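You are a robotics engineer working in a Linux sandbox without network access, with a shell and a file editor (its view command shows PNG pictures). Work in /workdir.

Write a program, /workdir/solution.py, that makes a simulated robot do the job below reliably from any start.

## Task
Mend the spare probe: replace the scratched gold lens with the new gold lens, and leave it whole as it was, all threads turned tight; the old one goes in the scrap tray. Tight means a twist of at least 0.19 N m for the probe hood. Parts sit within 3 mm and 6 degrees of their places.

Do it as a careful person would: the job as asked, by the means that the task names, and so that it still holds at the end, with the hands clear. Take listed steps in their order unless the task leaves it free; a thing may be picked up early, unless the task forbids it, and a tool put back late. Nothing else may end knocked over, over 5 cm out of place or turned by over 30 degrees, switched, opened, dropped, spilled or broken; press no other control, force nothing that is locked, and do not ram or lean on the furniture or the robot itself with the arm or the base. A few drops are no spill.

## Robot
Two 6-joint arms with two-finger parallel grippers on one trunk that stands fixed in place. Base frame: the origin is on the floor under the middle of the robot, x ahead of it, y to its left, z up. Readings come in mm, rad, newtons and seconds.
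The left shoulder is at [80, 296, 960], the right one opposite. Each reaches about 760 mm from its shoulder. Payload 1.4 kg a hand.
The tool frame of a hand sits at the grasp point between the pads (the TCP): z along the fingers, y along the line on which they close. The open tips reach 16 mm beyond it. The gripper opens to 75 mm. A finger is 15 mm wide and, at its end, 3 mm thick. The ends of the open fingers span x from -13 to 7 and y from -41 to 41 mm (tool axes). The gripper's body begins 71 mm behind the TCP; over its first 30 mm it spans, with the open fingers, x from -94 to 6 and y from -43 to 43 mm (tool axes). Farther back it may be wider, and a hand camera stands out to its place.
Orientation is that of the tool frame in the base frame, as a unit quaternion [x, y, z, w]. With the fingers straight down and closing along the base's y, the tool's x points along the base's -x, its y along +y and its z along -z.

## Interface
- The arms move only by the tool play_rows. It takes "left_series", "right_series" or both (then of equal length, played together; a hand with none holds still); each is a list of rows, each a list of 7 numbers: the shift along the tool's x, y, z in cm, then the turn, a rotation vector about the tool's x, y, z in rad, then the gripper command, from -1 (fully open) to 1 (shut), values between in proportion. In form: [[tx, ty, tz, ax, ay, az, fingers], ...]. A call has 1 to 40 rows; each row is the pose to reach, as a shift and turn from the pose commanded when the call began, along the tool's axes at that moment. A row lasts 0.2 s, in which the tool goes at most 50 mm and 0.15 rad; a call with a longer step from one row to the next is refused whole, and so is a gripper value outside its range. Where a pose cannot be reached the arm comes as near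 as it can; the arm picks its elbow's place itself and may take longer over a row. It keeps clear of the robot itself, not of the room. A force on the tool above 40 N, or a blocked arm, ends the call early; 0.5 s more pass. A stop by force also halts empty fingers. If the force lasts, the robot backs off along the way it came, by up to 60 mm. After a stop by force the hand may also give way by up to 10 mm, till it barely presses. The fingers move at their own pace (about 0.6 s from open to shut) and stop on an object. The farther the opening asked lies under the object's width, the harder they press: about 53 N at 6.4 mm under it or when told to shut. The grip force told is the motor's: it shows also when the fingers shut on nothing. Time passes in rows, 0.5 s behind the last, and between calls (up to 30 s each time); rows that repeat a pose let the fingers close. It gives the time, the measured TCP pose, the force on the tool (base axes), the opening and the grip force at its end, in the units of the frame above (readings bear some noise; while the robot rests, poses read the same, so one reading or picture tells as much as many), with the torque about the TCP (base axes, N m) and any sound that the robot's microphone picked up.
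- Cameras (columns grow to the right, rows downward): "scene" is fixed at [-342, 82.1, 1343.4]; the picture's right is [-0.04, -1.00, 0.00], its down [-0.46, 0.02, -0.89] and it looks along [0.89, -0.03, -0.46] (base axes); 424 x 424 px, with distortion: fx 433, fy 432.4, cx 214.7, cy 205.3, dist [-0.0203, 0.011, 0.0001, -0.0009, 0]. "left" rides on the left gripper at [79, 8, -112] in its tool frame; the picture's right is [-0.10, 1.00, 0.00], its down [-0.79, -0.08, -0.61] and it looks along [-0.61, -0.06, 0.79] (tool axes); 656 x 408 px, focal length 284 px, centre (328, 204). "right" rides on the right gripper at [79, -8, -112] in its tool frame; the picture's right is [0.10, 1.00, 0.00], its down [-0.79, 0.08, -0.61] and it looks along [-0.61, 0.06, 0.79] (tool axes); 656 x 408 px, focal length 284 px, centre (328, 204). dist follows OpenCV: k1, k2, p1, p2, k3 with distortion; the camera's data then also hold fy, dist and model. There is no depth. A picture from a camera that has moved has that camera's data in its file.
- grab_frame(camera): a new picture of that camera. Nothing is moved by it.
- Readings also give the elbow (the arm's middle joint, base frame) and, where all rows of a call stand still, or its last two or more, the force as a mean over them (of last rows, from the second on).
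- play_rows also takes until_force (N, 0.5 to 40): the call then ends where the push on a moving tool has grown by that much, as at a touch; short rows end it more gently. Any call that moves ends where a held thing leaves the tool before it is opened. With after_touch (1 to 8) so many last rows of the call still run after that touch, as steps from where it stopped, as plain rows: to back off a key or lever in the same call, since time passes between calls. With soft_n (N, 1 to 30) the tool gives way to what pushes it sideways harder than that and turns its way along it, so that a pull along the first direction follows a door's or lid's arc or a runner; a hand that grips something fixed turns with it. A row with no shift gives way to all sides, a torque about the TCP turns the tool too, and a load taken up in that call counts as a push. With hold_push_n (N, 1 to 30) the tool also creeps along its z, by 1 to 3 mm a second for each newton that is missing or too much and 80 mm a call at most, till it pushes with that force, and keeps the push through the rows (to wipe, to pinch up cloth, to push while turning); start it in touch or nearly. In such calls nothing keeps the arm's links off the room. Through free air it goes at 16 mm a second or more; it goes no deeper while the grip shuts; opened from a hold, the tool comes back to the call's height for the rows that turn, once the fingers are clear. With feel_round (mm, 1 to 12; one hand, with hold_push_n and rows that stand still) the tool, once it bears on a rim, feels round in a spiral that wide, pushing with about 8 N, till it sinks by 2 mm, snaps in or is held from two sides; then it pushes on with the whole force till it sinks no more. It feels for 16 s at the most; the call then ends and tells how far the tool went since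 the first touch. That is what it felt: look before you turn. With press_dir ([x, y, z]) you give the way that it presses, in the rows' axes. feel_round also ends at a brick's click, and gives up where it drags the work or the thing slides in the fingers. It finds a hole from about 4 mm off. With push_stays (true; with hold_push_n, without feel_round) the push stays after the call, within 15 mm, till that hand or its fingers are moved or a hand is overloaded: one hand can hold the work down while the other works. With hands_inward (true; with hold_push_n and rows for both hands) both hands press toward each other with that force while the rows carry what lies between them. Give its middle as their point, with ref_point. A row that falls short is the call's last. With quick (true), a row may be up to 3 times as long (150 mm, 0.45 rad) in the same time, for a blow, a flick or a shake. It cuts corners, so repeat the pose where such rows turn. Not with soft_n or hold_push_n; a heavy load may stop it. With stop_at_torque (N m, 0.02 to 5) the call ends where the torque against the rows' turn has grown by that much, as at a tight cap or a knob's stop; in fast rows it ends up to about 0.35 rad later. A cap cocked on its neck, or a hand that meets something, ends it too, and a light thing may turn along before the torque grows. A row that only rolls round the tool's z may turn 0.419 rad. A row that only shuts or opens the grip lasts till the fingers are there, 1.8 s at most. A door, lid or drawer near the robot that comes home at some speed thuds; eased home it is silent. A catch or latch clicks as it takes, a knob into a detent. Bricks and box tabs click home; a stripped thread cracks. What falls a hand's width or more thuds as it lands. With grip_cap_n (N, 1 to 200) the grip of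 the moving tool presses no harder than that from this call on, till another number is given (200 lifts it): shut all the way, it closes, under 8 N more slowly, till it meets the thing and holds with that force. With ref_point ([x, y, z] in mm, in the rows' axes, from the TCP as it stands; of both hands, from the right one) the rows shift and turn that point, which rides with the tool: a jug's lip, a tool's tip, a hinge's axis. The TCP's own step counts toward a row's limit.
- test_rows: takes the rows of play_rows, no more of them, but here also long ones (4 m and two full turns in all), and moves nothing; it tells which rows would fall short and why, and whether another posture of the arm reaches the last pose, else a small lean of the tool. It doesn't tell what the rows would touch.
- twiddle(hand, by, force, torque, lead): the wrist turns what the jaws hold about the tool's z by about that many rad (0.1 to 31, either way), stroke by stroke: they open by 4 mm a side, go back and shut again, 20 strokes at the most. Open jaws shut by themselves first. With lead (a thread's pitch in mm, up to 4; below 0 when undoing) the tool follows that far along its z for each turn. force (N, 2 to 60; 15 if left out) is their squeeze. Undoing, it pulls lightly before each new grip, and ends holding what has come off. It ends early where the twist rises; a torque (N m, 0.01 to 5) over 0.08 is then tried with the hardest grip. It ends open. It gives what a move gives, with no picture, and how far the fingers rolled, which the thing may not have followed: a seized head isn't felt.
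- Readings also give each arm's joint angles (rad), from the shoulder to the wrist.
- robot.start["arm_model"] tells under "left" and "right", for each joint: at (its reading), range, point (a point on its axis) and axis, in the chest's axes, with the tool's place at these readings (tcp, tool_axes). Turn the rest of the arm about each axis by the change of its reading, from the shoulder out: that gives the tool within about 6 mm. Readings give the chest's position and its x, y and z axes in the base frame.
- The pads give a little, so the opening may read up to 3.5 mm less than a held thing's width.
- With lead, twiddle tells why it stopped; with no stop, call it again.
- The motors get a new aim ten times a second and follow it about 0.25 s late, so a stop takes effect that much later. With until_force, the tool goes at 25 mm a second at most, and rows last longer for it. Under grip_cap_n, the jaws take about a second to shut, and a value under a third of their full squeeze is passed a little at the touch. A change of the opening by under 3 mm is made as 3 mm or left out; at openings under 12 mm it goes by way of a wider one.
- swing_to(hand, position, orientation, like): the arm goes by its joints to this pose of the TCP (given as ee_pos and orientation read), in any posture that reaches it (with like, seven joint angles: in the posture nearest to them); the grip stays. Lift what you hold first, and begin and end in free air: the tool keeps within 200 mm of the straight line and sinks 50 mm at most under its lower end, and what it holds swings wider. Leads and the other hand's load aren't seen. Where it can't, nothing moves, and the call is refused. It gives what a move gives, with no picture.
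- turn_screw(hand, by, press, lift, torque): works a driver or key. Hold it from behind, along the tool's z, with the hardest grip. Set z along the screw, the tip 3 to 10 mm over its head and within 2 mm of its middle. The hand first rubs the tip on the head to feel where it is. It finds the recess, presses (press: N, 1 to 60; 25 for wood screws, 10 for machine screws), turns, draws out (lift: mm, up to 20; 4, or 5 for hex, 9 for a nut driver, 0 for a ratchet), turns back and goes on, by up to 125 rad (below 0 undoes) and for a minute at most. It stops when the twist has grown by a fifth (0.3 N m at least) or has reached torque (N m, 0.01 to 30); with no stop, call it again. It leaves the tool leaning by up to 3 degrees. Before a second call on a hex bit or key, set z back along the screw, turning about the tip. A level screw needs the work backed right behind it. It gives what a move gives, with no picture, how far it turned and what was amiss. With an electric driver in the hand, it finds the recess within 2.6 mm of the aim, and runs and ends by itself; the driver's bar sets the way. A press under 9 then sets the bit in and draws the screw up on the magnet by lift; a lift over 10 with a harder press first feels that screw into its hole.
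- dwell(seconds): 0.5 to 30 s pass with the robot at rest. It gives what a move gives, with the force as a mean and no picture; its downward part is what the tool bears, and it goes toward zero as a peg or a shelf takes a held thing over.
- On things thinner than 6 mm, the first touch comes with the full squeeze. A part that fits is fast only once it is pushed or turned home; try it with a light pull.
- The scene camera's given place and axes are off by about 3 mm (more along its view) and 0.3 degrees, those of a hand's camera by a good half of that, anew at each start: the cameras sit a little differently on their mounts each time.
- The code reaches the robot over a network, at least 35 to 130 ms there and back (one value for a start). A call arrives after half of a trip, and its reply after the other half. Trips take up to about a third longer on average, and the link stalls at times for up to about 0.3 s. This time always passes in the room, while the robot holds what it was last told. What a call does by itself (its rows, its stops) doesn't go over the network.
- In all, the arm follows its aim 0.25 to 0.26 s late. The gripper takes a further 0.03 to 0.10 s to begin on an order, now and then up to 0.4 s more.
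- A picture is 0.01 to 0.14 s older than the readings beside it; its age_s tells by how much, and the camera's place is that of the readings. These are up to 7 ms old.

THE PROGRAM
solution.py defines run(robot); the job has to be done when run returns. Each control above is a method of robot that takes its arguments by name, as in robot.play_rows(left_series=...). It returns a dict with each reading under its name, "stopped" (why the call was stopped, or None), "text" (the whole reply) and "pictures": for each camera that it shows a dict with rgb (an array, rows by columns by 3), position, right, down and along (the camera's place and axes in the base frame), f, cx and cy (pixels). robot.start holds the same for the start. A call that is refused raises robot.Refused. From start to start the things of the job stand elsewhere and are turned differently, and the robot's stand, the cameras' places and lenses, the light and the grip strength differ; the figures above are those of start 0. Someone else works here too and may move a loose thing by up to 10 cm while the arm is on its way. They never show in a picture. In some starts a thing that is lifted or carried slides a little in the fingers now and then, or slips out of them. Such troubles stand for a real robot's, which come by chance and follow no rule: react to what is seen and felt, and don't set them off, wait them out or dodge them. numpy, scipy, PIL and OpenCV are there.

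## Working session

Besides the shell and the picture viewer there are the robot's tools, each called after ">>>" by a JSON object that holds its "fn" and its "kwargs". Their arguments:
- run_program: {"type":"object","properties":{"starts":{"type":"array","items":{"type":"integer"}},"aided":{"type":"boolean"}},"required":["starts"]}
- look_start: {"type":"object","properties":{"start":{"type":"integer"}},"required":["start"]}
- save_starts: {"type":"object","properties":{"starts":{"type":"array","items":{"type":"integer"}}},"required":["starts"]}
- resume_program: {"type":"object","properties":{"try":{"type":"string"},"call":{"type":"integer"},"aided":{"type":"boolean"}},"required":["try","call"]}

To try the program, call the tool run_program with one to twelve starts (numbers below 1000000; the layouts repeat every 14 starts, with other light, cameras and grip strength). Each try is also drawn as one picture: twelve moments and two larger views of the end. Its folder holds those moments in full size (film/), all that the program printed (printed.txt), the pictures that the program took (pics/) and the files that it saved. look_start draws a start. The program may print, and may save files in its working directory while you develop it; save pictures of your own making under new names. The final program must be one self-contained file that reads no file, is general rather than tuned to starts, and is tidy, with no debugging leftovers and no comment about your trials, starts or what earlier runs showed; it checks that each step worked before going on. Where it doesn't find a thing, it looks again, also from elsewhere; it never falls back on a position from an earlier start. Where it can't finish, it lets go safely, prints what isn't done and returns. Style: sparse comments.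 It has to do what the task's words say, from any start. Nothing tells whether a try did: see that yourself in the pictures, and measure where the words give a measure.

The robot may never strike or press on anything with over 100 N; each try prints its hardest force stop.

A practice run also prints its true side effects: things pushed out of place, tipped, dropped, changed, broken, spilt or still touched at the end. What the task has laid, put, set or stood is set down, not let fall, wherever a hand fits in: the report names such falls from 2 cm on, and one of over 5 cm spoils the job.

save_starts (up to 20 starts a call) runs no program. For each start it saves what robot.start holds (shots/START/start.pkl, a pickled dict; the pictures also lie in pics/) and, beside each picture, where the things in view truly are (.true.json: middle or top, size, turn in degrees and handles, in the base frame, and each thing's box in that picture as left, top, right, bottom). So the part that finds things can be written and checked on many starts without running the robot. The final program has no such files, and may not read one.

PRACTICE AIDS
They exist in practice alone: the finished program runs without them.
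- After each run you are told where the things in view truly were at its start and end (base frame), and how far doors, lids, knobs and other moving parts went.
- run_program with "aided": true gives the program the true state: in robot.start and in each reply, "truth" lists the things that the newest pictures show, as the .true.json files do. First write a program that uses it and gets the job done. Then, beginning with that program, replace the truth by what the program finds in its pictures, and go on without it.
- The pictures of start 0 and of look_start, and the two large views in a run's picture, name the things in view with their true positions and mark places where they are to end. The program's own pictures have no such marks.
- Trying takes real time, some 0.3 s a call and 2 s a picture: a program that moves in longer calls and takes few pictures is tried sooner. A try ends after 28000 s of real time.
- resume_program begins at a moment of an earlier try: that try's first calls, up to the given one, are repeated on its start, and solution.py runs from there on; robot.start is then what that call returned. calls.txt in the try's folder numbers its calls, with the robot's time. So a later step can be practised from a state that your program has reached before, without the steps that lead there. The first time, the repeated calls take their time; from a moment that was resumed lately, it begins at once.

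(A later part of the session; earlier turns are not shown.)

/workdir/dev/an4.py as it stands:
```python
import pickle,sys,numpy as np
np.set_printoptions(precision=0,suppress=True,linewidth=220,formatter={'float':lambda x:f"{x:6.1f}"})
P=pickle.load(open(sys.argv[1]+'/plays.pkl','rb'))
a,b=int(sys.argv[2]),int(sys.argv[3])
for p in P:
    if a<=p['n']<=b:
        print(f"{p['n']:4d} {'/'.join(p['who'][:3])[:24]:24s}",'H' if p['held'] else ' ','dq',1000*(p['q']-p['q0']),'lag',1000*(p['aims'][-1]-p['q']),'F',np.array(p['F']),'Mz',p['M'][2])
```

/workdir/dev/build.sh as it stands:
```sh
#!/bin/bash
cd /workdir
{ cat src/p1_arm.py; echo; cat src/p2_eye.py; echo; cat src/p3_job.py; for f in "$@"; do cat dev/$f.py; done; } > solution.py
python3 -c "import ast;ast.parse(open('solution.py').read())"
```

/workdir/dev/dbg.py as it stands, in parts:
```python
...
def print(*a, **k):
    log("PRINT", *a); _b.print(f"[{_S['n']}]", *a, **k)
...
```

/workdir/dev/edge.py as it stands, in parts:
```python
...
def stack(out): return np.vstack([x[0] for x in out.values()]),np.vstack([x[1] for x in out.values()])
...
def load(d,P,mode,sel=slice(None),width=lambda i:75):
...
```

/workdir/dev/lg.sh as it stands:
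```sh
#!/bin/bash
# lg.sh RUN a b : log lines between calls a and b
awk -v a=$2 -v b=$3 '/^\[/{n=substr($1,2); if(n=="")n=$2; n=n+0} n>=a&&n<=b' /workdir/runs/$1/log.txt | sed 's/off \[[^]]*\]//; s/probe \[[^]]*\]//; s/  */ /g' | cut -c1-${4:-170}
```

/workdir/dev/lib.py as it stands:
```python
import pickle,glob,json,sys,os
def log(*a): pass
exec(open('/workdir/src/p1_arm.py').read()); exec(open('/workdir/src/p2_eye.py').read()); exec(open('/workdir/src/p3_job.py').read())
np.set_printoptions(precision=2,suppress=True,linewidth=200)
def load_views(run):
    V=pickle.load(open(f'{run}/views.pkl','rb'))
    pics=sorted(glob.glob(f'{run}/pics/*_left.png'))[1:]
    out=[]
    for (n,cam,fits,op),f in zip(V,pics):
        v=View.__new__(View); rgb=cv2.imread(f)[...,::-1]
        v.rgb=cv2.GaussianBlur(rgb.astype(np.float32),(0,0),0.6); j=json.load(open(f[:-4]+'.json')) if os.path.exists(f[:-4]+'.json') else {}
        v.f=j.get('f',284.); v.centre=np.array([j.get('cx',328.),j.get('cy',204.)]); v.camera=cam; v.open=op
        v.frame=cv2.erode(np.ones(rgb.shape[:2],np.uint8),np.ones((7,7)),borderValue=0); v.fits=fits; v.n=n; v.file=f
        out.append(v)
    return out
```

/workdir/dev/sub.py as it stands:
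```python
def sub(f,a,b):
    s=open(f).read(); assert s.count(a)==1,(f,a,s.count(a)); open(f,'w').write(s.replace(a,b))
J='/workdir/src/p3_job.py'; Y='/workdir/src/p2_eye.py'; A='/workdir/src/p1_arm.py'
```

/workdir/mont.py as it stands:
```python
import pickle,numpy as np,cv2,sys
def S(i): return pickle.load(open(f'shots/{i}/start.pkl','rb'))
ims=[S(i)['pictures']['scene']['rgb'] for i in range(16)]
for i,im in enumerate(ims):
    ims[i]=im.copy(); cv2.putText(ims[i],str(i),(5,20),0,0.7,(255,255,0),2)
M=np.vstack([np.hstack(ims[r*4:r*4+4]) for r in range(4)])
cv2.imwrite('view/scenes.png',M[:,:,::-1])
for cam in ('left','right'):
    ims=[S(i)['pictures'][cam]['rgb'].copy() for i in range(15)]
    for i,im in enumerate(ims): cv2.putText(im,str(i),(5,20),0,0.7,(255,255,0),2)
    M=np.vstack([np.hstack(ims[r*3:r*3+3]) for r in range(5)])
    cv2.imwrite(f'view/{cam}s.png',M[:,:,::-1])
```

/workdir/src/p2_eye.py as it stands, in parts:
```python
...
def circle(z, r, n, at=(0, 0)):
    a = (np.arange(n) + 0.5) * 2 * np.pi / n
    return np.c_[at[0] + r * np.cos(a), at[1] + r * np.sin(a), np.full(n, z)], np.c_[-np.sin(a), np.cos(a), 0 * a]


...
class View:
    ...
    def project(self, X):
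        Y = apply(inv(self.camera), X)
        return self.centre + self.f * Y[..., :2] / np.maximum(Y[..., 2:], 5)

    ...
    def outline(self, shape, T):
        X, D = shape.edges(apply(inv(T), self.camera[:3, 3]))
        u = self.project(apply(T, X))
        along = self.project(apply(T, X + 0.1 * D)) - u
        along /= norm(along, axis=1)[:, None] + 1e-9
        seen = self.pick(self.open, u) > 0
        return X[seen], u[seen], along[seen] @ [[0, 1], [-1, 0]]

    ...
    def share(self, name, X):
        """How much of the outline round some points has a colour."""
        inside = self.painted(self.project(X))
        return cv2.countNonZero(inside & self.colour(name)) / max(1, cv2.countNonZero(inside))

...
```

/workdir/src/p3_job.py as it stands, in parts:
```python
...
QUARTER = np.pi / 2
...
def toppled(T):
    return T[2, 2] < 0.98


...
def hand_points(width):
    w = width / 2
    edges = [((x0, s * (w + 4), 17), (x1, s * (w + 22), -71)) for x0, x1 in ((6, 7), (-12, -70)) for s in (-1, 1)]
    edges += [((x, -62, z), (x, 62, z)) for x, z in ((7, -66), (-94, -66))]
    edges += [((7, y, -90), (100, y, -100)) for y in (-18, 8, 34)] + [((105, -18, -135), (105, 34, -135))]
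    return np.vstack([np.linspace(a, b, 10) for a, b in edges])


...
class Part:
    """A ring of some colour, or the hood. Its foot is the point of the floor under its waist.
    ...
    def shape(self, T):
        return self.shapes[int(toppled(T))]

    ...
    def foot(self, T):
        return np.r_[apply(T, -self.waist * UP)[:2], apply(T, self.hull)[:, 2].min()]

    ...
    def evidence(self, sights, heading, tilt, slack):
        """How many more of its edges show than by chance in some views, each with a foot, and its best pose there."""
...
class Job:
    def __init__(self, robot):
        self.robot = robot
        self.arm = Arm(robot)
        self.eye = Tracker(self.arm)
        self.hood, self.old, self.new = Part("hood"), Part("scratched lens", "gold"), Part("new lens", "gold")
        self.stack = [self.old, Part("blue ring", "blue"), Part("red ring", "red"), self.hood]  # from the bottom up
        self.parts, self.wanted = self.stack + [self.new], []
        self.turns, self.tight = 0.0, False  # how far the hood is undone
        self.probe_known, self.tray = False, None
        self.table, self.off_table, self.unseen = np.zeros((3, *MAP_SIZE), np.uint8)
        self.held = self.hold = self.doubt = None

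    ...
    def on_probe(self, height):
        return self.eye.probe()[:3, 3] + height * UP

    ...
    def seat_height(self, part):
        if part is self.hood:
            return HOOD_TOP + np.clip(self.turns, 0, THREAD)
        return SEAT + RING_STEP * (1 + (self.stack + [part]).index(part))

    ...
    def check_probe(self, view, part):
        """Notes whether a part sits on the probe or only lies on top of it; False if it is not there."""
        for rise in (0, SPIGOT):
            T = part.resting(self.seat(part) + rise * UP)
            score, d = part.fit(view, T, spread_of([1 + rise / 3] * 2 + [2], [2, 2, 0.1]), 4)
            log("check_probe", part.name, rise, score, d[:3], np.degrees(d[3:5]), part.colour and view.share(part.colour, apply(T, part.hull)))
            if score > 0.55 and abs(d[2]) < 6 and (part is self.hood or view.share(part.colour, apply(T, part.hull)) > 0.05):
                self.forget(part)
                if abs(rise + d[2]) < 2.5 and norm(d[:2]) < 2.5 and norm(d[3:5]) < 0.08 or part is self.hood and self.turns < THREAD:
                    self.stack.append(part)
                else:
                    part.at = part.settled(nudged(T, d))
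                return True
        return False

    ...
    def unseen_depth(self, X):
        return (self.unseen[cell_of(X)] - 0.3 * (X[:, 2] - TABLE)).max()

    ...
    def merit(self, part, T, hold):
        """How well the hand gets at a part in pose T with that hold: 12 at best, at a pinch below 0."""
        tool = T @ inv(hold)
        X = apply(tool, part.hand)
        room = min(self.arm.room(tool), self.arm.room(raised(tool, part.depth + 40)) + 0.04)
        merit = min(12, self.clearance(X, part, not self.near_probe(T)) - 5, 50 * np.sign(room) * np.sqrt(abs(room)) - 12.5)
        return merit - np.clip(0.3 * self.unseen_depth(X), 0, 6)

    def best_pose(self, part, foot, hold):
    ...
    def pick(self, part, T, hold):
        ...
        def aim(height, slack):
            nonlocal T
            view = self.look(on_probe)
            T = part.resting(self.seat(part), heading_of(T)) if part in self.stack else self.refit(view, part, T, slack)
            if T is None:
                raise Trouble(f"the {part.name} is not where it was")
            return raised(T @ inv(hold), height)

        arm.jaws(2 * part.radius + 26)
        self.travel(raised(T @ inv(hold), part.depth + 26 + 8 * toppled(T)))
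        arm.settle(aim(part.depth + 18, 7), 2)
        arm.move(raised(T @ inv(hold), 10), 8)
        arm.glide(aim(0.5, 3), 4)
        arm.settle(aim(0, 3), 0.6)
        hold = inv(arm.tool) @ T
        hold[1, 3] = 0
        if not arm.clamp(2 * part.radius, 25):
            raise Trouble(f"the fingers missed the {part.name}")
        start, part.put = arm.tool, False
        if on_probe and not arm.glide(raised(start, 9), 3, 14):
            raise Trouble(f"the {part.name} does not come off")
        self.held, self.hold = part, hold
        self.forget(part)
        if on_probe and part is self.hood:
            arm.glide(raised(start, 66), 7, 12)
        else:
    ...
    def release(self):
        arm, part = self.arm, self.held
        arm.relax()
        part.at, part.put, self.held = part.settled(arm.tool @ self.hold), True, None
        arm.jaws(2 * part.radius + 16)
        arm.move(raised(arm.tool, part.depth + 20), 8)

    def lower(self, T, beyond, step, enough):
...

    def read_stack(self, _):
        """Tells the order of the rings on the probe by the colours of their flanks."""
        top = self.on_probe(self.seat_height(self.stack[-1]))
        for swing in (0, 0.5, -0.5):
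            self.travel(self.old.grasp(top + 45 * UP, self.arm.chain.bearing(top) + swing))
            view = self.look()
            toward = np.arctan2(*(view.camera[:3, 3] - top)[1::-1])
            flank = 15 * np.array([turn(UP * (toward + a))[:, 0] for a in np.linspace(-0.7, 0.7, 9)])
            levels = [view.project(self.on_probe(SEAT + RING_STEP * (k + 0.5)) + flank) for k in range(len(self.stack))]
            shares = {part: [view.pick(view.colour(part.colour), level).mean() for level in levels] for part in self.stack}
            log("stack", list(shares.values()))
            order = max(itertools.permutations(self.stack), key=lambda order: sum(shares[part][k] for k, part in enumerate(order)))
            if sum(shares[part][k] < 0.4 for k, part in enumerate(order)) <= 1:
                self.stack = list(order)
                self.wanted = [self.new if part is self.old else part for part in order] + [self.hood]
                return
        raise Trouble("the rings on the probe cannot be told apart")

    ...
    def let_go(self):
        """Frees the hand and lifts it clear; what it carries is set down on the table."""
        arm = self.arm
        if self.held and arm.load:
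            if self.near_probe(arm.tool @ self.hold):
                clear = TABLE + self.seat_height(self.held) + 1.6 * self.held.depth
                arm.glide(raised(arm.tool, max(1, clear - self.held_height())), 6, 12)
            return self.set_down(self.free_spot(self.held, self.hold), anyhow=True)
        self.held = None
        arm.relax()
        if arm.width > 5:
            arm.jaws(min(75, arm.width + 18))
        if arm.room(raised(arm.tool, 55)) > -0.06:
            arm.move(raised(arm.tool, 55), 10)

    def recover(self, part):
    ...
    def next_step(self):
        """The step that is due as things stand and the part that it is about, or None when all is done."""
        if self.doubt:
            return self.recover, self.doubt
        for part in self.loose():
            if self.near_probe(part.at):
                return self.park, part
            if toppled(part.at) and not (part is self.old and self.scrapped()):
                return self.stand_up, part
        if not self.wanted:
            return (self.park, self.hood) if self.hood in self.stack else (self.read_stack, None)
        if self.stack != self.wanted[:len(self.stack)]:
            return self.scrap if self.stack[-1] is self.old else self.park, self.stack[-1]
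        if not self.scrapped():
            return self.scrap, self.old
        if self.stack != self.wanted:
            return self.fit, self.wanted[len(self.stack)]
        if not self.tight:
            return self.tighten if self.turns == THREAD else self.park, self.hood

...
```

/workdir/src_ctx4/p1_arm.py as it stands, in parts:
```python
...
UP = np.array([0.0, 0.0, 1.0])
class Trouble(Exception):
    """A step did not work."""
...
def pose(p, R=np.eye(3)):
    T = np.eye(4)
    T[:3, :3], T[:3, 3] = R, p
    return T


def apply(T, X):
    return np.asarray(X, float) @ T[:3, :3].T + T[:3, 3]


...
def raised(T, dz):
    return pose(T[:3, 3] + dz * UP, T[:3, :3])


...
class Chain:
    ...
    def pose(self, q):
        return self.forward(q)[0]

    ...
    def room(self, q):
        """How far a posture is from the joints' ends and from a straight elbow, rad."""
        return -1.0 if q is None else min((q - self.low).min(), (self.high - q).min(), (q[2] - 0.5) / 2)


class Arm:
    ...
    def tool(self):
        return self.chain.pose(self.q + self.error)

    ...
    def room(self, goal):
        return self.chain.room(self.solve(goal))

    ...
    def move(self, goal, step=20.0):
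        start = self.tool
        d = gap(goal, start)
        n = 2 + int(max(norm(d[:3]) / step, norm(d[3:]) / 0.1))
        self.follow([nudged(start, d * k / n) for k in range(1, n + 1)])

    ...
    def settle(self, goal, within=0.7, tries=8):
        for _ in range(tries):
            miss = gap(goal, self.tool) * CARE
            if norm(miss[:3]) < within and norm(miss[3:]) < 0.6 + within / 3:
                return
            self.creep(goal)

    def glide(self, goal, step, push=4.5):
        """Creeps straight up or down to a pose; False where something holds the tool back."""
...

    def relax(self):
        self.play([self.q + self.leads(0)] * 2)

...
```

```bash
cd /workdir; grep -h "check_probe" runs/01[789]*/log.txt runs/021*/log.txt | awk '{for(i=1;i<=NF;i++) if($i=="0"||$i=="6.0"){n=$(i-1); r=$i; s=$(i+1); break}; if(s>0.45) print n,r,s}' | sort | awk '{k=$1" "$2; a[k]=a[k]" "$3} END{for(k in a) print k":"a[k]}'
python3 - <<'E'
exec(open('dev/sub.py').read())
sub(J,'''    edges += [((x, -62, z), (x, 62, z)) for x, z in ((7, -66), (-94, -66))]
''','''    edges += [((x, -62, z), (x, 62, z)) for x, z in ((7, -66), (-27, -66), (-60, -66), (-94, -66), (-94, -100), (-94, -130))]
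    edges += [((x, y, -130), (x, y, -280)) for x, y in ((0, 0), (-88, 0), (-44, 44), (-44, -44))]
''')
sub(J,'''        return merit - np.clip(0.3 * self.unseen_depth(X), 0, 6)
''','''        return merit - np.clip(0.3 * self.unseen_depth(X), 0, np.inf if toppled(T) or tool[2, 0] > 0 else 6)
''')
sub(J,'''        arm.glide(aim(0.5, 3), 4)
        arm.settle(aim(0, 3), 0.6)
''','''        arm.glide(aim(0.5, 3), 4)
        goal = aim(0, 3)
        if arm.tool[2, 3] > goal[2, 3] + 9:
            raise Trouble(f"the hand does not get down to the {part.name}")
        arm.settle(goal, 0.6)
''')
sub(A,'''    def relax(self):''','''    def back_off(self, distance):
        """Lifts the hand; at the end of the arm's reach it draws back along the fingers."""
        self.move(max(raised(self.tool, distance), self.tool @ pose(-distance * UP), key=lambda T: min(0, self.room(T))), 8)

    def relax(self):''')
sub(J,"        arm.move(raised(arm.tool, part.depth + 20), 8)\n","        arm.back_off(part.depth + 20)\n")
sub(J,'''        if arm.room(raised(arm.tool, 55)) > -0.06:
            arm.move(raised(arm.tool, 55), 10)
''','''        arm.back_off(55)
''')
sub(J,'''        self.parts, self.wanted = self.stack + [self.new], []
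''','''        self.parts, self.wanted, self.stack_read = self.stack + [self.new], [self.new] + self.stack[1:], False
''')
sub(J,'''    def read_stack(self, _):
        """Tells the order of the rings on the probe by the colours of their flanks."""
        top = self.on_probe(self.seat_height(self.stack[-1]))
''','''    def read_stack(self, uppermost):
        """Tells the order of the rings on the probe by the colours of their flanks."""
        top = self.on_probe(self.seat_height(uppermost))
''')
sub(J,'''            if sum(shares[part][k] < 0.4 for k, part in enumerate(order)) <= 1:
                self.stack = list(order)
                self.wanted = [self.new if part is self.old else part for part in order] + [self.hood]
                return
''','''            if all(shares[part][k] > 0.4 or part is self.old for k, part in enumerate(order)):
                self.stack, self.stack_read = list(order), True
                self.wanted[:len(order)] = [self.new if part is self.old else part for part in order]
                return
''')
sub(J,'''        if not self.wanted:
            return (self.park, self.hood) if self.hood in self.stack else (self.read_stack, None)
''','''        if self.stack and not self.stack_read:
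            return self.park if self.hood in self.stack else self.read_stack, self.stack[-1]
''')
E
grep -h "\] stack" runs/01[5789]*/log.txt runs/021*/log.txt | sed 's/np.float64(\([0-9.]\{1,4\}\)[0-9]*)/\1/g' | cut -c14- | sort | uniq -c | sort -rn | head -20
```

```text
ring 0: 0.46 0.49 0.52 0.53 0.53 0.53 0.54 0.57 0.73 0.76 0.78 0.8 0.82 0.82 0.83 0.86 0.86 0.86 0.86 0.87 0.88 0.89 0.89 0.9 0.9 0.92 0.92 0.93 0.93 0.94 0.94 0.94 0.94 0.95 0.97 0.98
lens 6.0: 0.47 0.47 0.47 0.47 0.48 0.48 0.5 0.5
lens 0: 0.46 0.46 0.46 0.47 0.47 0.47 0.48 0.48 0.48 0.49 0.68 0.72 0.75 0.75 0.76 0.81 0.81 0.82 0.82 0.85 0.88 0.92 0.92 0.93 0.93 0.95 0.95 0.99
ring 6.0: 0.46 0.46 0.46 0.46 0.46 0.47 0.47 0.47 0.48 0.48 0.49 0.49 0.49 0.5 0.53 0.53 0.56 0.59 0.6 0.61 0.61
hood 6.0: 0.46 0.47 0.47 0.48 0.49 0.51 0.62
hood 0: 0.46 0.47 0.47 0.48 0.49 0.49 0.49 0.51 0.51 0.52 0.53 0.56 0.56 0.59 0.75 0.76 0.76 0.8 0.8 0.82 0.82 0.84 0.84 0.85 0.85 0.86 0.86 0.87 0.88 0.88 0.88 0.88 0.89 0.89 0.9 0.92
      3  stack {'gold': [0.22, 0.0, 0.0], 'blue': [0.0, 1.0, 0.0], 'red': [0.0, 0.0, 1.0]}
      3  stack [[1.0, 0.0, 0.0], [0.0, 1.0, 0.0], [0.0, 0.0, 1.0]]
      3  stack [[0.88, 0.0, 0.0], [0.0, 1.0, 0.0], [0.0, 0.0, 1.0]]
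      3  stack [[0.77, 0.0, 0.0], [0.0, 1.0, 0.0], [0.0, 0.0, 1.0]]
      2  stack {'gold': [0.55, 0.0, 0.0], 'blue': [0.0, 1.0, 0.0], 'red': [0.0, 0.0, 1.0]}
      2  stack {'gold': [0.0, 0.0, 0.0], 'blue': [0.0, 1.0, 0.0], 'red': [0.0, 0.0, 1.0]}
      2  stack [[1.0, 0.44, 0.44], [0.0, 0.0, 0.0], [0.0, 0.0, 0.0]]
      2  stack [[1.0, 0.33, 0.22], [0.0, 0.0, 0.0], [0.0, 0.0, 0.0]]
      2  stack [[1.0, 0.22, 0.22], [0.0, 0.0, 0.0], [0.0, 0.0, 0.0]]
      2  stack [[0.66, 0.0, 0.0], [0.0, 1.0, 0.0], [0.0, 0.0, 1.0]]
      1  stack {'gold': [0.66, 0.0, 0.0], 'blue': [0.0, 0.88, 0.0], 'red': [0.0, 0.0, 1.0]}
      1  stack {'gold': [0.44, 0.0, 0.0], 'blue': [0.0, 1.0, 0.0], 'red': [0.0, 0.0, 1.0]}
      1  stack {'gold': [0.33, 0.0, 0.0], 'blue': [0.0, 1.0, 0.0], 'red': [0.0, 0.0, 1.0]}
      1  stack {'gold': [0.0, 0.22, 0.33], 'blue': [0.0, 0.0, 0.0], 'red': [0.0, 0.0, 0.0]}
      1  stack {'gold': [0.0, 0.22, 0.11], 'blue': [0.0, 0.0, 0.0], 'red': [0.0, 0.0, 0.0]}
      1  stack {'gold': [0.0, 0.11, 0.22], 'blue': [0.0, 0.0, 0.0], 'red': [0.0, 0.0, 0.0]}
      1  stack [[1.0, 0.33, 0.44], [0.0, 0.0, 0.0], [0.0, 0.0, 0.0]]
      1  stack [[0.88, 1.0, 0.22], [0.0, 0.0, 0.0], [0.0, 0.0, 0.0]]
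      1  stack [[0.88, 0.66, 0.33], [0.0, 0.0, 0.0], [0.0, 0.0, 0.0]]
      1  stack [[0.88, 0.44, 0.44], [0.0, 0.0, 0.0], [0.0, 0.0, 0.0]]
```

```bash
cd /workdir; python3 - <<'E'
exec(open('dev/sub.py').read())
sub(J,'''            if score > 0.55 and abs(d[2]) < 6 and (part is self.hood or view.share(part.colour, apply(T, part.hull)) > 0.05):
''','''            alike = score > 0.55 and view.share(part.colour, apply(T, part.hull)) > 0.05 if part.colour else score > 0.65
            if alike and abs(d[2]) < 6:
''')
E
dev/build.sh dbg drop; cat > dev/ev.sh <<'E'
#!/bin/bash
# ev.sh RUN [a b]: main events
/workdir/dev/lg.sh $1 ${2:-0} ${3:-9999} 150 | grep "PRINT\|>> stand\|>> take\|identified\|True\|DROP\|Error\|STOP" | grep -v "\] pitch"| sed 's/array//g' | cut -c1-120
E
chmod +x dev/ev.sh
```

```text
(no output)
```

>>> {"fn": "run_program", "kwargs": {"starts": [0,8,12,3], "aided": true}}

```text
start 0: the program ran to its end; ended at 838 s after 483 calls; force stops 0; side effects: none; picture: runs/022_start0/film.png
truly, at the start (base frame, mm): gold lens middle [500.0, -53.0, 750.0], turned 78.0 degrees; red stop ring middle [442.0, 159.0, 849.0], turned -45.0 degrees; probe hood middle [442.0, 159.0, 837.0], turned -45.0 degrees; scrap tray top [450.0, 34.0, 743.0], turned -38.0 degrees; leaflet middle [553.0, 325.0, 873.0], turned -47.0 degrees; scrap tray middle [450.0, 34.0, 752.0], turned -38.0 degrees
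truly, at the end (base frame, mm): gold lens middle [500.0, -53.0, 750.0], turned 78.0 degrees; blue lens middle [316.0, 209.0, 755.0], turned -108.0 degrees; red stop ring middle [389.0, 268.0, 750.0], turned -30.0 degrees; probe hood middle [340.0, 101.0, 772.0], turned 120.0 degrees; scratched gold lens middle [442.0, 159.0, 819.0], turned -45.0 degrees; scrap tray top [449.0, 33.0, 743.0], turned -39.0 degrees; leaflet middle [553.0, 325.0, 873.0], turned -47.0 degrees; scrap tray middle [449.0, 33.0, 752.0], turned -39.0 degrees
truly, parts that move: brown mailer right inner wall turns from 90 (shut) to 0 (open) degrees: 0 at the start, 0 to 0 on the way, 0 at the end; brown mailer right back ear turns from 90 (shut) to 0 (open) degrees: 0 at the start, 0 to 0 on the way, 0 at the end; brown mailer right lid wing turns from 90 (shut) to 0 (open) degrees: 0 at the start, 0 to 0 on the way, 0 at the end
[217] Mishap: DEV drop.
[313] Mishap: the hand does not get down to the blue ring.
[341] Mishap: the hand does not get down to the blue ring.
[372] Mishap: the hand does not get down to the blue ring.
[403] Mishap: the hand does not get down to the blue ring.
[434] Mishap: the hand does not get down to the blue ring.
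[465] Mishap: the hand does not get down to the blue ring.
[479] Stopped: the same step keeps failing. Not done: the scratched lens is not in the tray; the blue ring is not on the probe; the red ring is not on the probe; the hood is not on the probe; the new lens is not on the probe; the hood is not checked as tight.

start 8: the program ran to its end; ended at 754 s after 445 calls; force stops 0; side effects: none; picture: runs/022_start8/film.png
truly, at the start (base frame, mm): gold lens middle [498.0, 64.0, 750.0], turned -98.0 degrees; red stop ring middle [407.0, 124.0, 849.0], turned -45.0 degrees; probe hood middle [407.0, 124.0, 837.0], turned -45.0 degrees; scrap tray top [384.0, -74.0, 743.0], turned -79.0 degrees; scrap tray middle [384.0, -74.0, 752.0], turned -79.0 degrees; optical flat case middle [166.0, 350.0, 749.0], turned -47.0 degrees; leaflet middle [571.0, 369.0, 873.0], turned -47.0 degrees
truly, at the end (base frame, mm): gold lens middle [498.0, 64.0, 750.0], turned -98.0 degrees; blue lens middle [406.0, 124.0, 834.0], turned -45.0 degrees; red stop ring middle [406.0, 124.0, 849.0], turned -45.0 degrees; probe hood middle [488.0, 196.0, 761.0], turned -104.0 degrees; scratched gold lens middle [406.0, 124.0, 819.0], turned -45.0 degrees; scrap tray top [384.0, -74.0, 743.0], turned -79.0 degrees; scrap tray middle [384.0, -74.0, 752.0], turned -79.0 degrees; leaflet middle [571.0, 369.0, 873.0], turned -47.0 degrees; optical flat case middle [166.0, 350.0, 749.0], turned -47.0 degrees; brown mailer right back ear middle [64.0, 490.0, 741.0], turned to 0.0 degrees (shut 90.0, open 0.0); brown mailer right lid wing middle [115.0, 556.0, 741.0], turned to 0.0 degrees (shut 90.0, open 0.0)
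truly, parts that move: brown mailer right back ear turns from 90 (shut) to 0 (open) degrees: 0 at the start, 0 to 0 on the way, 0 at the end; brown mailer right lid wing turns from 90 (shut) to 0 (open) degrees: 0 at the start, 0 to 0 on the way, 0 at the end
[127] Mishap: DEV drop.
[441] Stopped: the same step keeps failing. Not done: the scratched lens is not in the tray; the hood is not on the probe; the new lens is not on the probe; the hood is not checked as tight.

start 12: the program ran to its end; ended at 737 s after 379 calls; force stops 0; side effects: none; picture: runs/022_start12/film.png
truly, at the start (base frame, mm): gold lens middle [471.0, 49.0, 750.0], turned -157.0 degrees; red stop ring middle [407.0, 124.0, 849.0], turned -45.0 degrees; probe hood middle [407.0, 124.0, 837.0], turned -45.0 degrees; scrap tray top [316.0, 54.0, 743.0], turned 8.0 degrees; optical flat case middle [166.0, 350.0, 749.0], turned -47.0 degrees; scrap tray middle [316.0, 54.0, 752.0], turned 8.0 degrees; leaflet middle [620.0, 294.0, 873.0], turned -52.0 degrees; brown mailer right lid wing middle [115.0, 556.0, 741.0], turned to 0.0 degrees (shut 90.0, open 0.0)
truly, at the end (base frame, mm): gold lens middle [471.0, 49.0, 750.0], turned -157.0 degrees; blue lens middle [409.0, 225.0, 750.0], turned 73.0 degrees; red stop ring middle [445.0, 195.0, 750.0], turned 51.0 degrees; probe hood middle [306.0, 208.0, 772.0], turned 179.0 degrees; scratched gold lens middle [315.0, 51.0, 754.0], turned -90.0 degrees; scrap tray top [316.0, 54.0, 743.0], turned 8.0 degrees; leaflet middle [624.0, 297.0, 873.0], turned -53.0 degrees; optical flat case middle [166.0, 350.0, 749.0], turned -47.0 degrees; scrap tray middle [316.0, 54.0, 752.0], turned 8.0 degrees; brown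 mailer right lid wing middle [115.0, 556.0, 741.0], turned to 0.0 degrees (shut 90.0, open 0.0)
truly, parts that move: brown mailer right lid wing turns from 90 (shut) to 0 (open) degrees: 0 at the start, 0 to 0 on the way, 0 at the end
[119] Mishap: the hood is not seen in the fingers.
[125] Mishap: DEV drop.
[282] Mishap: DEV drop.
[324] Mishap: DEV drop.

start 3: the program ran to its end; ended at 610 s after 247 calls; force stops 0; side effects: none; picture: runs/022_start3/film.png
truly, at the start (base frame, mm): gold lens middle [543.0, -96.0, 750.0], turned 157.0 degrees; probe hood middle [442.0, 159.0, 837.0], turned -45.0 degrees; scrap tray top [482.0, 16.0, 743.0], turned 92.0 degrees; optical flat case middle [202.0, 385.0, 749.0], turned -47.0 degrees; brown mailer right lid wing middle [151.0, 592.0, 741.0], turned to 0.0 degrees (shut 90.0, open 0.0); brown mailer right back ear middle [99.0, 525.0, 741.0], turned to 0.0 degrees (shut 90.0, open 0.0); brown mailer right outer wall middle [48.0, 461.0, 741.0], turned to -0.0 degrees (shut 90.0, open 0.0); brown mailer lid middle [81.0, 661.0, 741.0], turned to -0.0 degrees (shut 90.0, open 0.0); scrap tray middle [482.0, 16.0, 752.0], turned 92.0 degrees; brown mailer back wall middle [23.0, 603.0, 741.0], turned to -0.0 degrees (shut 90.0, open 0.0); brown mailer tuck flap middle [136.0, 716.0, 741.0], turned to -0.0 degrees (shut 90.0, open 0.0); leaflet middle [237.0, 817.0, 873.0], turned -45.0 degrees; brown mailer middle [-35.0, 544.0, 741.0], turned -45.0 degrees; leaflet middle [528.0, 306.0, 873.0], turned -47.0 degrees
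truly, at the end (base frame, mm): gold lens middle [543.0, -96.0, 750.0], turned 157.0 degrees; blue lens middle [441.0, 159.0, 834.0], turned -45.0 degrees; red stop ring middle [441.0, 160.0, 849.0], turned -46.0 degrees; probe hood middle [343.0, 44.0, 762.0], turned -48.0 degrees; scratched gold lens middle [442.0, 159.0, 819.0], turned -45.0 degrees; scrap tray top [482.0, 16.0, 743.0], turned 92.0 degrees; leaflet middle [528.0, 306.0, 873.0], turned -47.0 degrees; scrap tray middle [482.0, 16.0, 752.0], turned 92.0 degrees; brown mailer right back ear middle [99.0, 525.0, 741.0], turned to 0.0 degrees (shut 90.0, open 0.0); brown mailer right outer wall middle [48.0, 461.0, 741.0], turned to -0.0 degrees (shut 90.0, open 0.0); brown mailer right lid wing middle [151.0, 592.0, 741.0], turned to 0.0 degrees (shut 90.0, open 0.0)
truly, parts that move: brown mailer right lid wing turns from 90 (shut) to 0 (open) degrees: 0 at the start, 0 to 0 on the way, 0 at the end; brown mailer right back ear turns from 90 (shut) to 0 (open) degrees: 0 at the start, 0 to 0 on the way, 0 at the end; brown mailer right outer wall turns from 90 (shut) to 0 (open) degrees: -0 at the start, -0 to -0 on the way, -0 at the end; brown mailer lid turns from 90 (shut) to 0 (open) degrees: -0 at the start, -0 to -0 on the way, -0 at the end; brown mailer back wall turns from 90 (shut) to 0 (open) degrees: -0 at the start, -0 to -0 on the way, -0 at the end; brown mailer tuck flap turns from 90 (shut) to 0 (open) degrees: -0 at the start, -0 to -0 on the way, -0 at the end
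[131] Mishap: DEV drop.
[172] Mishap: the hood was not found.
[208] Mishap: the hood was not found.
[243] Mishap: the hood was not found.
[243] Stopped: the same step keeps failing. Not done: the scratched lens is not in the tray; the hood is not on the probe; the new lens is not on the probe; the hood is not checked as tight.
```

```bash
cd /workdir; echo == 0; dev/ev.sh 022_start0 215 345; python3 dev/an4.py runs/022_start0 303 313; echo == 8; dev/ev.sh 022_start8 125 300; echo == 3; dev/lg.sh 022_start3 130 172 150 | grep -v check_probe | head -40
```

```text
== 0
[ 215 431.5] DROP blue ring [523.8 88.1 740. ]
[ 217 434.6] PRINT Mishap: DEV drop.
[ 227 451.4] identified blue ring [486.6 217.8 740. ] (([486.1, 226.4, 754.1]), ([0.8, 0.6, 0. ]))
[ 227 451.4] >> stand_up blue ring
[ 227 451.4] way 226 -90.0 42.0 True -101.49
[ 227 451.4] way 46 90.0 -38.0 True -107.61
[ 260 507.0] >> stand_up blue ring
[ 260 507.0] way 260 -90.0 42.0 True -27.2
[ 260 507.0] way 80 90.0 -38.0 True -4.12
[ 295 565.5] >> stand_up blue ring
[ 295 565.5] way 361 -90.0 42.0 True 5.82
[ 295 565.5] way 181 90.0 -38.0 True -62.76
[ 298 571.8] STOP play_rows None | t: 571.8 left_ee_pos: [312.1, 209.7, 816.4] left_orientation: [0.138, 0.941, -0.052, 
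[ 299 572.6] STOP play_rows None | t: 572.6 left_ee_pos: [312.1, 209.8, 816.9] left_orientation: [0.138, 0.941, -0.052, 
[ 301 573.7] STOP play_rows None | t: 573.7 left_ee_pos: [312.2, 209.8, 816.9] left_orientation: [0.137, 0.941, -0.052, 
[ 302 574.5] STOP play_rows None | t: 574.5 left_ee_pos: [312.1, 209.9, 816.8] left_orientation: [0.137, 0.941, -0.052, 
[ 303 575.4] STOP play_rows None | t: 575.4 left_ee_pos: [312.0, 209.9, 816.8] left_orientation: [0.138, 0.941, -0.052, 
[ 304 576.2] STOP play_rows None | t: 576.2 left_ee_pos: [311.9, 209.9, 816.8] left_orientation: [0.138, 0.941, -0.052, 
[ 305 577.0] STOP play_rows None | t: 577.0 left_ee_pos: [311.8, 209.9, 816.7] left_orientation: [0.138, 0.941, -0.052, 
[ 306 577.9] STOP play_rows None | t: 577.9 left_ee_pos: [311.8, 210.0, 816.7] left_orientation: [0.138, 0.941, -0.052, 
[ 307 578.7] STOP play_rows None | t: 578.7 left_ee_pos: [311.7, 210.0, 816.6] left_orientation: [0.138, 0.941, -0.052, 
[ 308 579.5] STOP play_rows None | t: 579.5 left_ee_pos: [311.6, 210.0, 816.6] left_orientation: [0.138, 0.941, -0.052, 
[ 309 580.6] STOP play_rows None | t: 580.6 left_ee_pos: [311.6, 210.0, 816.6] left_orientation: [0.138, 0.941, -0.052, 
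[ 311 581.8] STOP play_rows None | t: 581.8 left_ee_pos: [311.6, 210.1, 816.5] left_orientation: [0.138, 0.941, -0.052, 
[ 312 582.9] STOP play_rows None | t: 582.9 left_ee_pos: [311.5, 210.1, 816.5] left_orientation: [0.138, 0.941, -0.052, 
[ 313 582.9] PRINT Mishap: the hand does not get down to the blue ring.
[ 324 602.0] identified blue ring [339.5 203. 740. ] (([314.8, 213.2, 752.5]), ([-0.9, 0.3, 0. ]))
[ 324 602.0] >> stand_up blue ring
[ 324 602.0] way 360 -90.0 42.0 True 5.0
[ 324 602.0] way 180 90.0 -38.0 True -63.44
[ 326 610.7] STOP play_rows None | t: 610.7 left_ee_pos: [309.0, 210.6, 823.2] left_orientation: [0.186, 0.925, -0.051, 
[ 327 611.7] STOP play_rows None | t: 611.7 left_ee_pos: [311.3, 212.5, 823.6] left_orientation: [0.179, 0.924, -0.051, 
[ 329 612.8] STOP play_rows None | t: 612.8 left_ee_pos: [311.3, 212.6, 823.6] left_orientation: [0.179, 0.924, -0.051, 
[ 330 613.6] STOP play_rows None | t: 613.6 left_ee_pos: [311.2, 212.7, 823.5] left_orientation: [0.179, 0.924, -0.051, 
[ 331 614.5] STOP play_rows None | t: 614.5 left_ee_pos: [311.2, 212.8, 823.4] left_orientation: [0.179, 0.924, -0.051, 
[ 332 615.3] STOP play_rows None | t: 615.3 left_ee_pos: [311.1, 212.8, 823.4] left_orientation: [0.179, 0.924, -0.051, 
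[ 333 616.2] STOP play_rows None | t: 616.2 left_ee_pos: [311.0, 212.9, 823.3] left_orientation: [0.179, 0.924, -0.051, 
[ 334 617.0] STOP play_rows None | t: 617.0 left_ee_pos: [311.0, 213.0, 823.3] left_orientation: [0.179, 0.924, -0.051, 
[ 335 617.8] STOP play_rows None | t: 617.8 left_ee_pos: [310.7, 213.0, 823.4] left_orientation: [0.179, 0.924, -0.051, 
[ 336 618.7] STOP play_rows None | t: 618.7 left_ee_pos: [310.6, 213.0, 823.4] left_orientation: [0.178, 0.925, -0.05, 0
[ 337 619.7] STOP play_rows None | t: 619.7 left_ee_pos: [310.6, 213.1, 823.4] left_orientation: [0.178, 0.924, -0.05, 0
[ 339 621.0] STOP play_rows None | t: 621.0 left_ee_pos: [310.6, 213.2, 823.3] left_orientation: [0.178, 0.925, -0.05, 0
[ 340 622.0] STOP play_rows None | t: 622.0 left_ee_pos: [310.5, 213.2, 823.2] left_orientation: [0.178, 0.925, -0.05, 0
[ 341 622.0] PRINT Mishap: the hand does not get down to the blue ring.
 303 creep/settle/pick          dq [   0.1   -0.1    0.1    0.1   -0.0    0.0] lag [   1.0   65.7  125.0 -243.4    9.1    4.8] F [   2.7   -0.2   -0.7] Mz -0.04
 304 creep/settle/pick          dq [   0.1   -0.6    0.9   -0.6   -0.0    0.0] lag [   1.0   66.3  124.1 -242.8    9.2    4.9] F [   2.5   -0.9   -1.1] Mz -0.03
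 305 creep/settle/pick          dq [   0.1    0.1    0.2    0.1   -0.0    0.0] lag [   1.0   66.2  124.2 -243.1    9.4    4.9] F [   2.8   -0.3   -0.2] Mz -0.05
 306 creep/settle/pick          dq [  -0.2   -0.0    0.0    0.0    0.1   -0.0] lag [   1.3   66.3  124.1 -243.2    9.3    5.0] F [   2.8   -0.5   -1.0] Mz -0.05
 307 creep/settle/pick          dq [   0.1    0.1    0.2    0.1   -0.0    0.0] lag [   1.0   66.2  124.0 -243.3    9.1    4.8] F [   2.1   -0.3   -0.6] Mz -0.02
 308 creep/settle/pick          dq [   0.1   -0.1    0.1    0.1   -0.0    0.0] lag [   1.0   66.3  123.9 -243.4    9.2    4.9] F [   1.8   -0.3   -0.5] Mz -0.07
 309 follow/move/pick           dq [   0.0    0.0    0.0    0.0    0.0    0.0] lag [ -19.2  275.9  166.0 -511.9  -29.6  -11.6] F [   2.4   -0.4   -0.6] Mz -0.03
 311 creep/glide/pick           dq [  -0.2   -0.3    0.8   -0.7    0.1   -0.0] lag [   1.3  -63.4   83.6 -110.1   10.1    7.7] F [   2.5    0.2    0.1] Mz -0.04
 312 creep/glide/pick           dq [   0.1   -0.0    0.8   -1.5   -0.0    0.0] lag [   1.0  -36.7   83.1 -109.2    9.8    7.5] F [   2.0   -0.7   -1.0] Mz -0.03
== 8
[ 125 288.1] DROP hood [474.8 182.8 740. ]
[ 127 291.2] PRINT Mishap: DEV drop.
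[ 138 311.5] identified hood [473.8 205.2 740. ] (([478.2, 240. , 761.1]), ([0.1, 1. , 0. ]))
[ 138 311.5] >> stand_up hood
[ 138 311.5] way 278 -90.0 42.0 True -4.52
[ 138 311.5] way 98 90.0 -38.0 True -3.89
[ 177 374.1] >> stand_up hood
[ 177 374.1] way 15 -90.0 42.0 True -0.53
[ 177 374.1] way -165 90.0 -38.0 True -57.08
[ 214 426.7] >> stand_up hood
[ 214 426.7] way 360 -90.0 42.0 True -0.65
[ 214 426.7] way 180 90.0 -38.0 True -64.91
[ 248 473.6] >> stand_up hood
[ 248 473.6] way 360 -90.0 42.0 True -1.81
[ 248 473.6] way 180 90.0 -38.0 True -63.97
[ 286 526.9] >> stand_up hood
[ 286 526.9] way 360 -90.0 42.0 True -1.75
[ 286 526.9] way 180 90.0 -38.0 True -63.91
== 3
[ 131 305.6] PRINT Mishap: DEV drop.
[ 131 305.6] >> let_go
[ 134 310.3] >> locate hood [363.2 54.6 825.9]
[ 135 310.3] look 14 ['0.96'] 
 T probe hood: [343.0, 44.0, 762.0] z[731.0, 793.0] tilt 90 yaw -48.0
[ 135 310.3] cands hood [356.4 46.7 740. ]
[ 138 315.8] look 15 ['0.87'] 
[ 138 315.8] cands hood [348.7 51.9 740. ]
[ 140 319.6] look 16 ['0.83'] 
[ 140 319.6] cands hood [348.2 44.5 740. ] [517.7 126.8 740. ]
[ 142 326.0] look 17 ['0.00'] 
[ 142 326.0] cands hood [355.1 49.8 740. ] [279.8 28.5 740. ] [197.4 125.3 740. ]
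[ 142 326.0] evidence 11.4 [326.8 22.8 760.6] [-0.8 -0.7 0. ]
[ 142 326.0] evidence -0.09 [373.3 65.3 762.8] [ 0.6 0.6 -0.6]
[ 142 326.0] identified hood [356.4 46.7 740. ] None
[ 145 342.7] look 18 ['0.94'] 
[ 145 342.7] cands hood [348.5 49.2 740. ]
[ 148 349.1] look 19 ['0.85'] 
[ 148 349.1] cands hood [348.9 51.9 740. ]
[ 150 353.0] look 20 ['0.83'] 
[ 150 353.0] cands hood [349. 43.7 740. ] [512.9 128. 740. ]
[ 152 359.0] look 21 ['0.00'] 
[ 152 359.0] cands hood [355.8 48.8 740. ] [274.6 31.6 740. ] [197. 129.7 740. ]
[ 152 359.0] evidence 7.76 [343.1 67.8 763.1] [-0.6 0.8 0. ]
[ 152 359.0] evidence 0.35 [331.6 22.2 752.3] [-0.6 -0.7 -0.5]
[ 152 359.0] identified hood [348.5 49.2 740. ] None
[ 154 373.9] look 22 ['0.95'] 
[ 154 373.9] cands hood [349.1 49.3 740. ]
[ 156 377.0] look 23 ['0.94'] 
[ 156 377.0] cands hood [348.2 51.4 740. ]
[ 158 380.8] look 24 ['0.00'] 
[ 158 380.8] cands hood
[ 160 385.5] look 25 ['0.95'] 
[ 160 385.5] cands hood [347.8 52.7 740. ]
[ 162 388.7] look 26 ['0.94'] 
[ 162 388.7] cands hood [349. 50.7 740. ] [603.9 -93.3 740. ]
[ 163 389.8] identified hood [603.9 -93.3 740. ] None
[ 165 393.6] look 27 ['0.89'] 
[ 165 393.6] cands hood
[ 167 399.2] look 28 ['0.00'] 
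```

```bash
cd /workdir; grep -m1 -A1 "298.*STOP" runs/022_start0/log.txt | cut -c1-500; grep -n "^29[5-9]\|^ *29[5-9]" runs/022_start0/calls.txt | cut -c1-200 | head -5; dev/lg.sh 022_start8 177 214 150 | grep "way\|spot"; python3 dev/mont.py runs/022_start3/pics/01[5-7]_left.png runs/022_start3/v01{38,40,42}.jpg -c 3 -s 0.66 -g 1.3 --crop 0 0 656 408; python3 - <<'E'
import cv2,numpy as np
a=[cv2.imread(f'/workdir/runs/022_start3/pics/{k:03d}_left.png') for k in (15,16,17)]
b=[cv2.resize(cv2.imread(f'/workdir/runs/022_start3/v{k:04d}.jpg'),(656,408),interpolation=cv2.INTER_AREA) for k in (138,140,142)]
im=np.vstack([np.hstack([np.clip(x*1.5,0,255).astype(np.uint8)[0:300,120:540] for x in a]),np.hstack([x[0:300,120:540] for x in b])])
cv2.imwrite('/workdir/view/m.png',im)
E
```

```text
[ 298  571.8] STOP play_rows None | t: 571.8 left_ee_pos: [312.1, 209.7, 816.4] left_orientation: [0.138, 0.941, -0.052, 0.303] left_ft_force: [2.7, 0.1, -1.3] left_ft_torque: [0.01, 0.05, -0.04] left_gripper_width: 56.0 left_grasp_force: 0.1 left_joint angles: [0.347, -0.106, 0.0, 2.744, -0.122, 1.59, 0.051] left_elbow: [52.9, 303.0, 1223.0] left hand out of reach, approached as far as the arm can: row 9 (row 9: the arm would meet the robot's body; sh
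[ 299  572.6] STOP play_rows None | t: 572.6 left_ee_pos: [312.1, 209.8, 816.9] left_orientation: [0.138, 0.941, -0.052, 0.305] left_ft_force: [2.9, -0.6, -0.2] left_ft_torque: [0.0, 0.08, -0.03] left_gripper_width: 56.0 left_grasp_force: 0.1 left_joint angles: [0.347, -0.11, 0.0, 2.747, -0.124, 1.59, 0.051] left_elbow: [51.1, 303.2, 1222.0] left hand out of reach, approached as far as the arm can: row 1 (row 1: the arm would meet the robot's body; sho
295:295 565.6 s grab_frame
296:296 567.5 s play_rows
297:297 569.2 s play_rows
298:298 571.8 s play_rows
299:299 572.6 s play_rows
[ 177 374.1] way 15 -90.0 14.0 False 12.0
[ 177 374.1] way 15 -90.0 28.0 False 12.0
[ 177 374.1] way 15 -90.0 42.0 True -0.53
[ 177 374.1] way 15 -90.0 -12.0 False -68.61
[ 177 374.1] way 15 -90.0 -38.0 False -80.81
[ 177 374.1] way -165 90.0 14.0 False -58.55
[ 177 374.1] way -165 90.0 28.0 False -68.95
[ 177 374.1] way -165 90.0 42.0 False -75.2
[ 177 374.1] way -165 90.0 -12.0 False -56.98
[ 177 374.1] way -165 90.0 -38.0 True -57.08
[ 177 374.1] spot hood [492. 196. 740.]
[ 214 426.7] way 360 -90.0 14.0 False 12.0
[ 214 426.7] way 360 -90.0 28.0 False 6.16
[ 214 426.7] way 360 -90.0 42.0 True -0.65
[ 214 426.7] way 360 -90.0 -12.0 False -65.51
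[ 214 426.7] way 360 -90.0 -38.0 False -74.54
[ 214 426.7] way 180 90.0 14.0 False -64.92
[ 214 426.7] way 180 90.0 28.0 False -64.93
[ 214 426.7] way 180 90.0 42.0 False -63.08
[ 214 426.7] way 180 90.0 -12.0 False -64.91
[ 214 426.7] way 180 90.0 -38.0 True -64.91
[ 214 426.7] spot hood [492. 196. 740.][ WARN:0@0.014] global loadsave.cpp:275 findDecoder imread_('/workdir/runs/022_start3/pics/016_left.png'): can't open/read file: check file path/integrity
[ WARN:0@0.014] global loadsave.cpp:275 findDecoder imread_('/workdir/runs/022_start3/pics/017_left.png'): can't open/read file: check file path/integrity
Traceback (most recent call last):
  File "<stdin>", line 4, in <module>
TypeError: unsupported operand type(s) for *: 'NoneType' and 'float'
```

View /workdir/view/m.png

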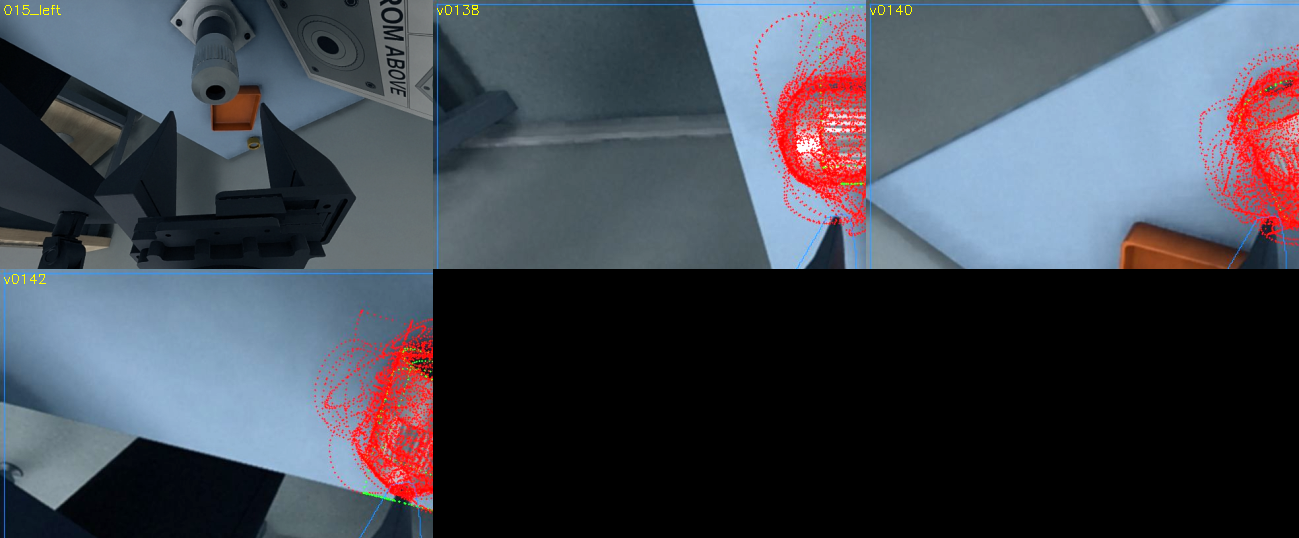

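```bash
cd /workdir; python3 - <<'E'
exec(open('/workdir/dev/lib.py').read())
V={v.n:v for v in load_views('runs/022_start3')}
part=Part('hood'); ims=[]
for n,f in ((138,[348.7,51.9,740]),(140,[348.2,44.5,740]),(142,[355.1,49.8,740])):
    v=V[n]; f=np.array(f)
    for h in (210,240):
        c,T=part.evidence([(v,f)],np.radians(h),QUARTER,1.5); print(n,h,round(c),part.foot(T),T[:3,2])
        if h==210: T0=T
    u0=v.project(f+20*UP).astype(int); s=3
    im=cv2.resize(np.clip(v.rgb[...,::-1]*1.3,0,255).astype(np.uint8),None,fx=s,fy=s,interpolation=cv2.INTER_CUBIC)
    for x,y in v.outline(part.shape(T0),T0)[1]: cv2.circle(im,(int(s*x+1),int(s*y+1)),1,(0,0,255),-1)
    ims.append(im[s*(u0[1]-70):s*(u0[1]+70),s*(u0[0]-70):s*(u0[0]+70)])
cv2.imwrite('view/m.png',np.hstack(ims))
m=[]
for f in glob.glob('runs/01[78]*/plays.pkl')+glob.glob('runs/02[12]*/plays.pkl'):
    P=pickle.load(open(f,'rb')); m.append((f[5:-10],round(max(p['q'][2] for p in P),2)))
print(sorted(m,key=lambda x:-x[1]))
E
grep -h "STOP" runs/022_start0/log.txt | grep -o "joint angles: [^]]*\]\|row [0-9]*: the arm[^;]*" | paste - - | awk '{print $3,$4,$6,$7,$8,$9}' | sort -u | awk 'NR%6==1' | head
```

```text
138 210 -10 [350.21  50.59 738.18] [-0.85 -0.53  0.  ]
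138 240 -19 [347.75  50.61 739.06] [-0.55 -0.84  0.  ]
140 210 6 [353.42  46.92 739.7 ] [-0.76 -0.65  0.  ]
140 240 -27 [351.53  43.28 746.02] [-0.46 -0.89  0.  ]
142 210 34 [351.94  44.89 738.58] [-0.75 -0.66  0.  ]
142 240 -5 [351.94  40.45 732.97] [-0.66 -0.76  0.  ]
[('022_start0', np.float64(2.81)), ('021_start0', np.float64(2.76)), ('021_start12', np.float64(2.52)), ('021_start8', np.float64(2.5)), ('018_start99', np.float64(2.49)), ('018_start109', np.float64(2.38)), ('017_start100', np.float64(2.34)), ('018_start101', np.float64(2.29)), ('022_start12', np.float64(2.28)), ('017_start101', np.float64(2.26)), ('017_start105', np.float64(2.23)), ('017_start104', np.float64(2.2)), ('018_start108', np.float64(2.19)), ('017_start98', np.float64(2.18)), ('018_start111', np.float64(2.16)), ('017_start102', np.float64(2.14)), ('021_start4', np.float64(2.14)), ('018_start107', np.float64(2.13)), ('017_start103', np.float64(2.08)), ('017_start106', np.float64(2.06)), ('017_start99', np.float64(2.06)), ('017_start110', np.float64(2.01)), ('021_start10', np.float64(2.01)), ('017_start109', np.float64(1.98)), ('022_start8', np.float64(1.92)), ('022_start3', np.float64(1.78)), ('017_start111', np.float64(1.74))]
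[0.328, -0.183, 2.803, -0.159, 1.564, -0.056]
[0.333, -0.168, 2.796, -0.166, 1.567, -0.049]
[0.335, -0.173, 2.803, -0.175, 1.576, -0.03]
[0.337, -0.18, 2.806, -0.176, 1.569, -0.038]
[0.34, -0.178, 2.8, -0.168, 1.569, -0.042]
[0.347, -0.11, 2.747, -0.124, 1.59, 0.051]
```

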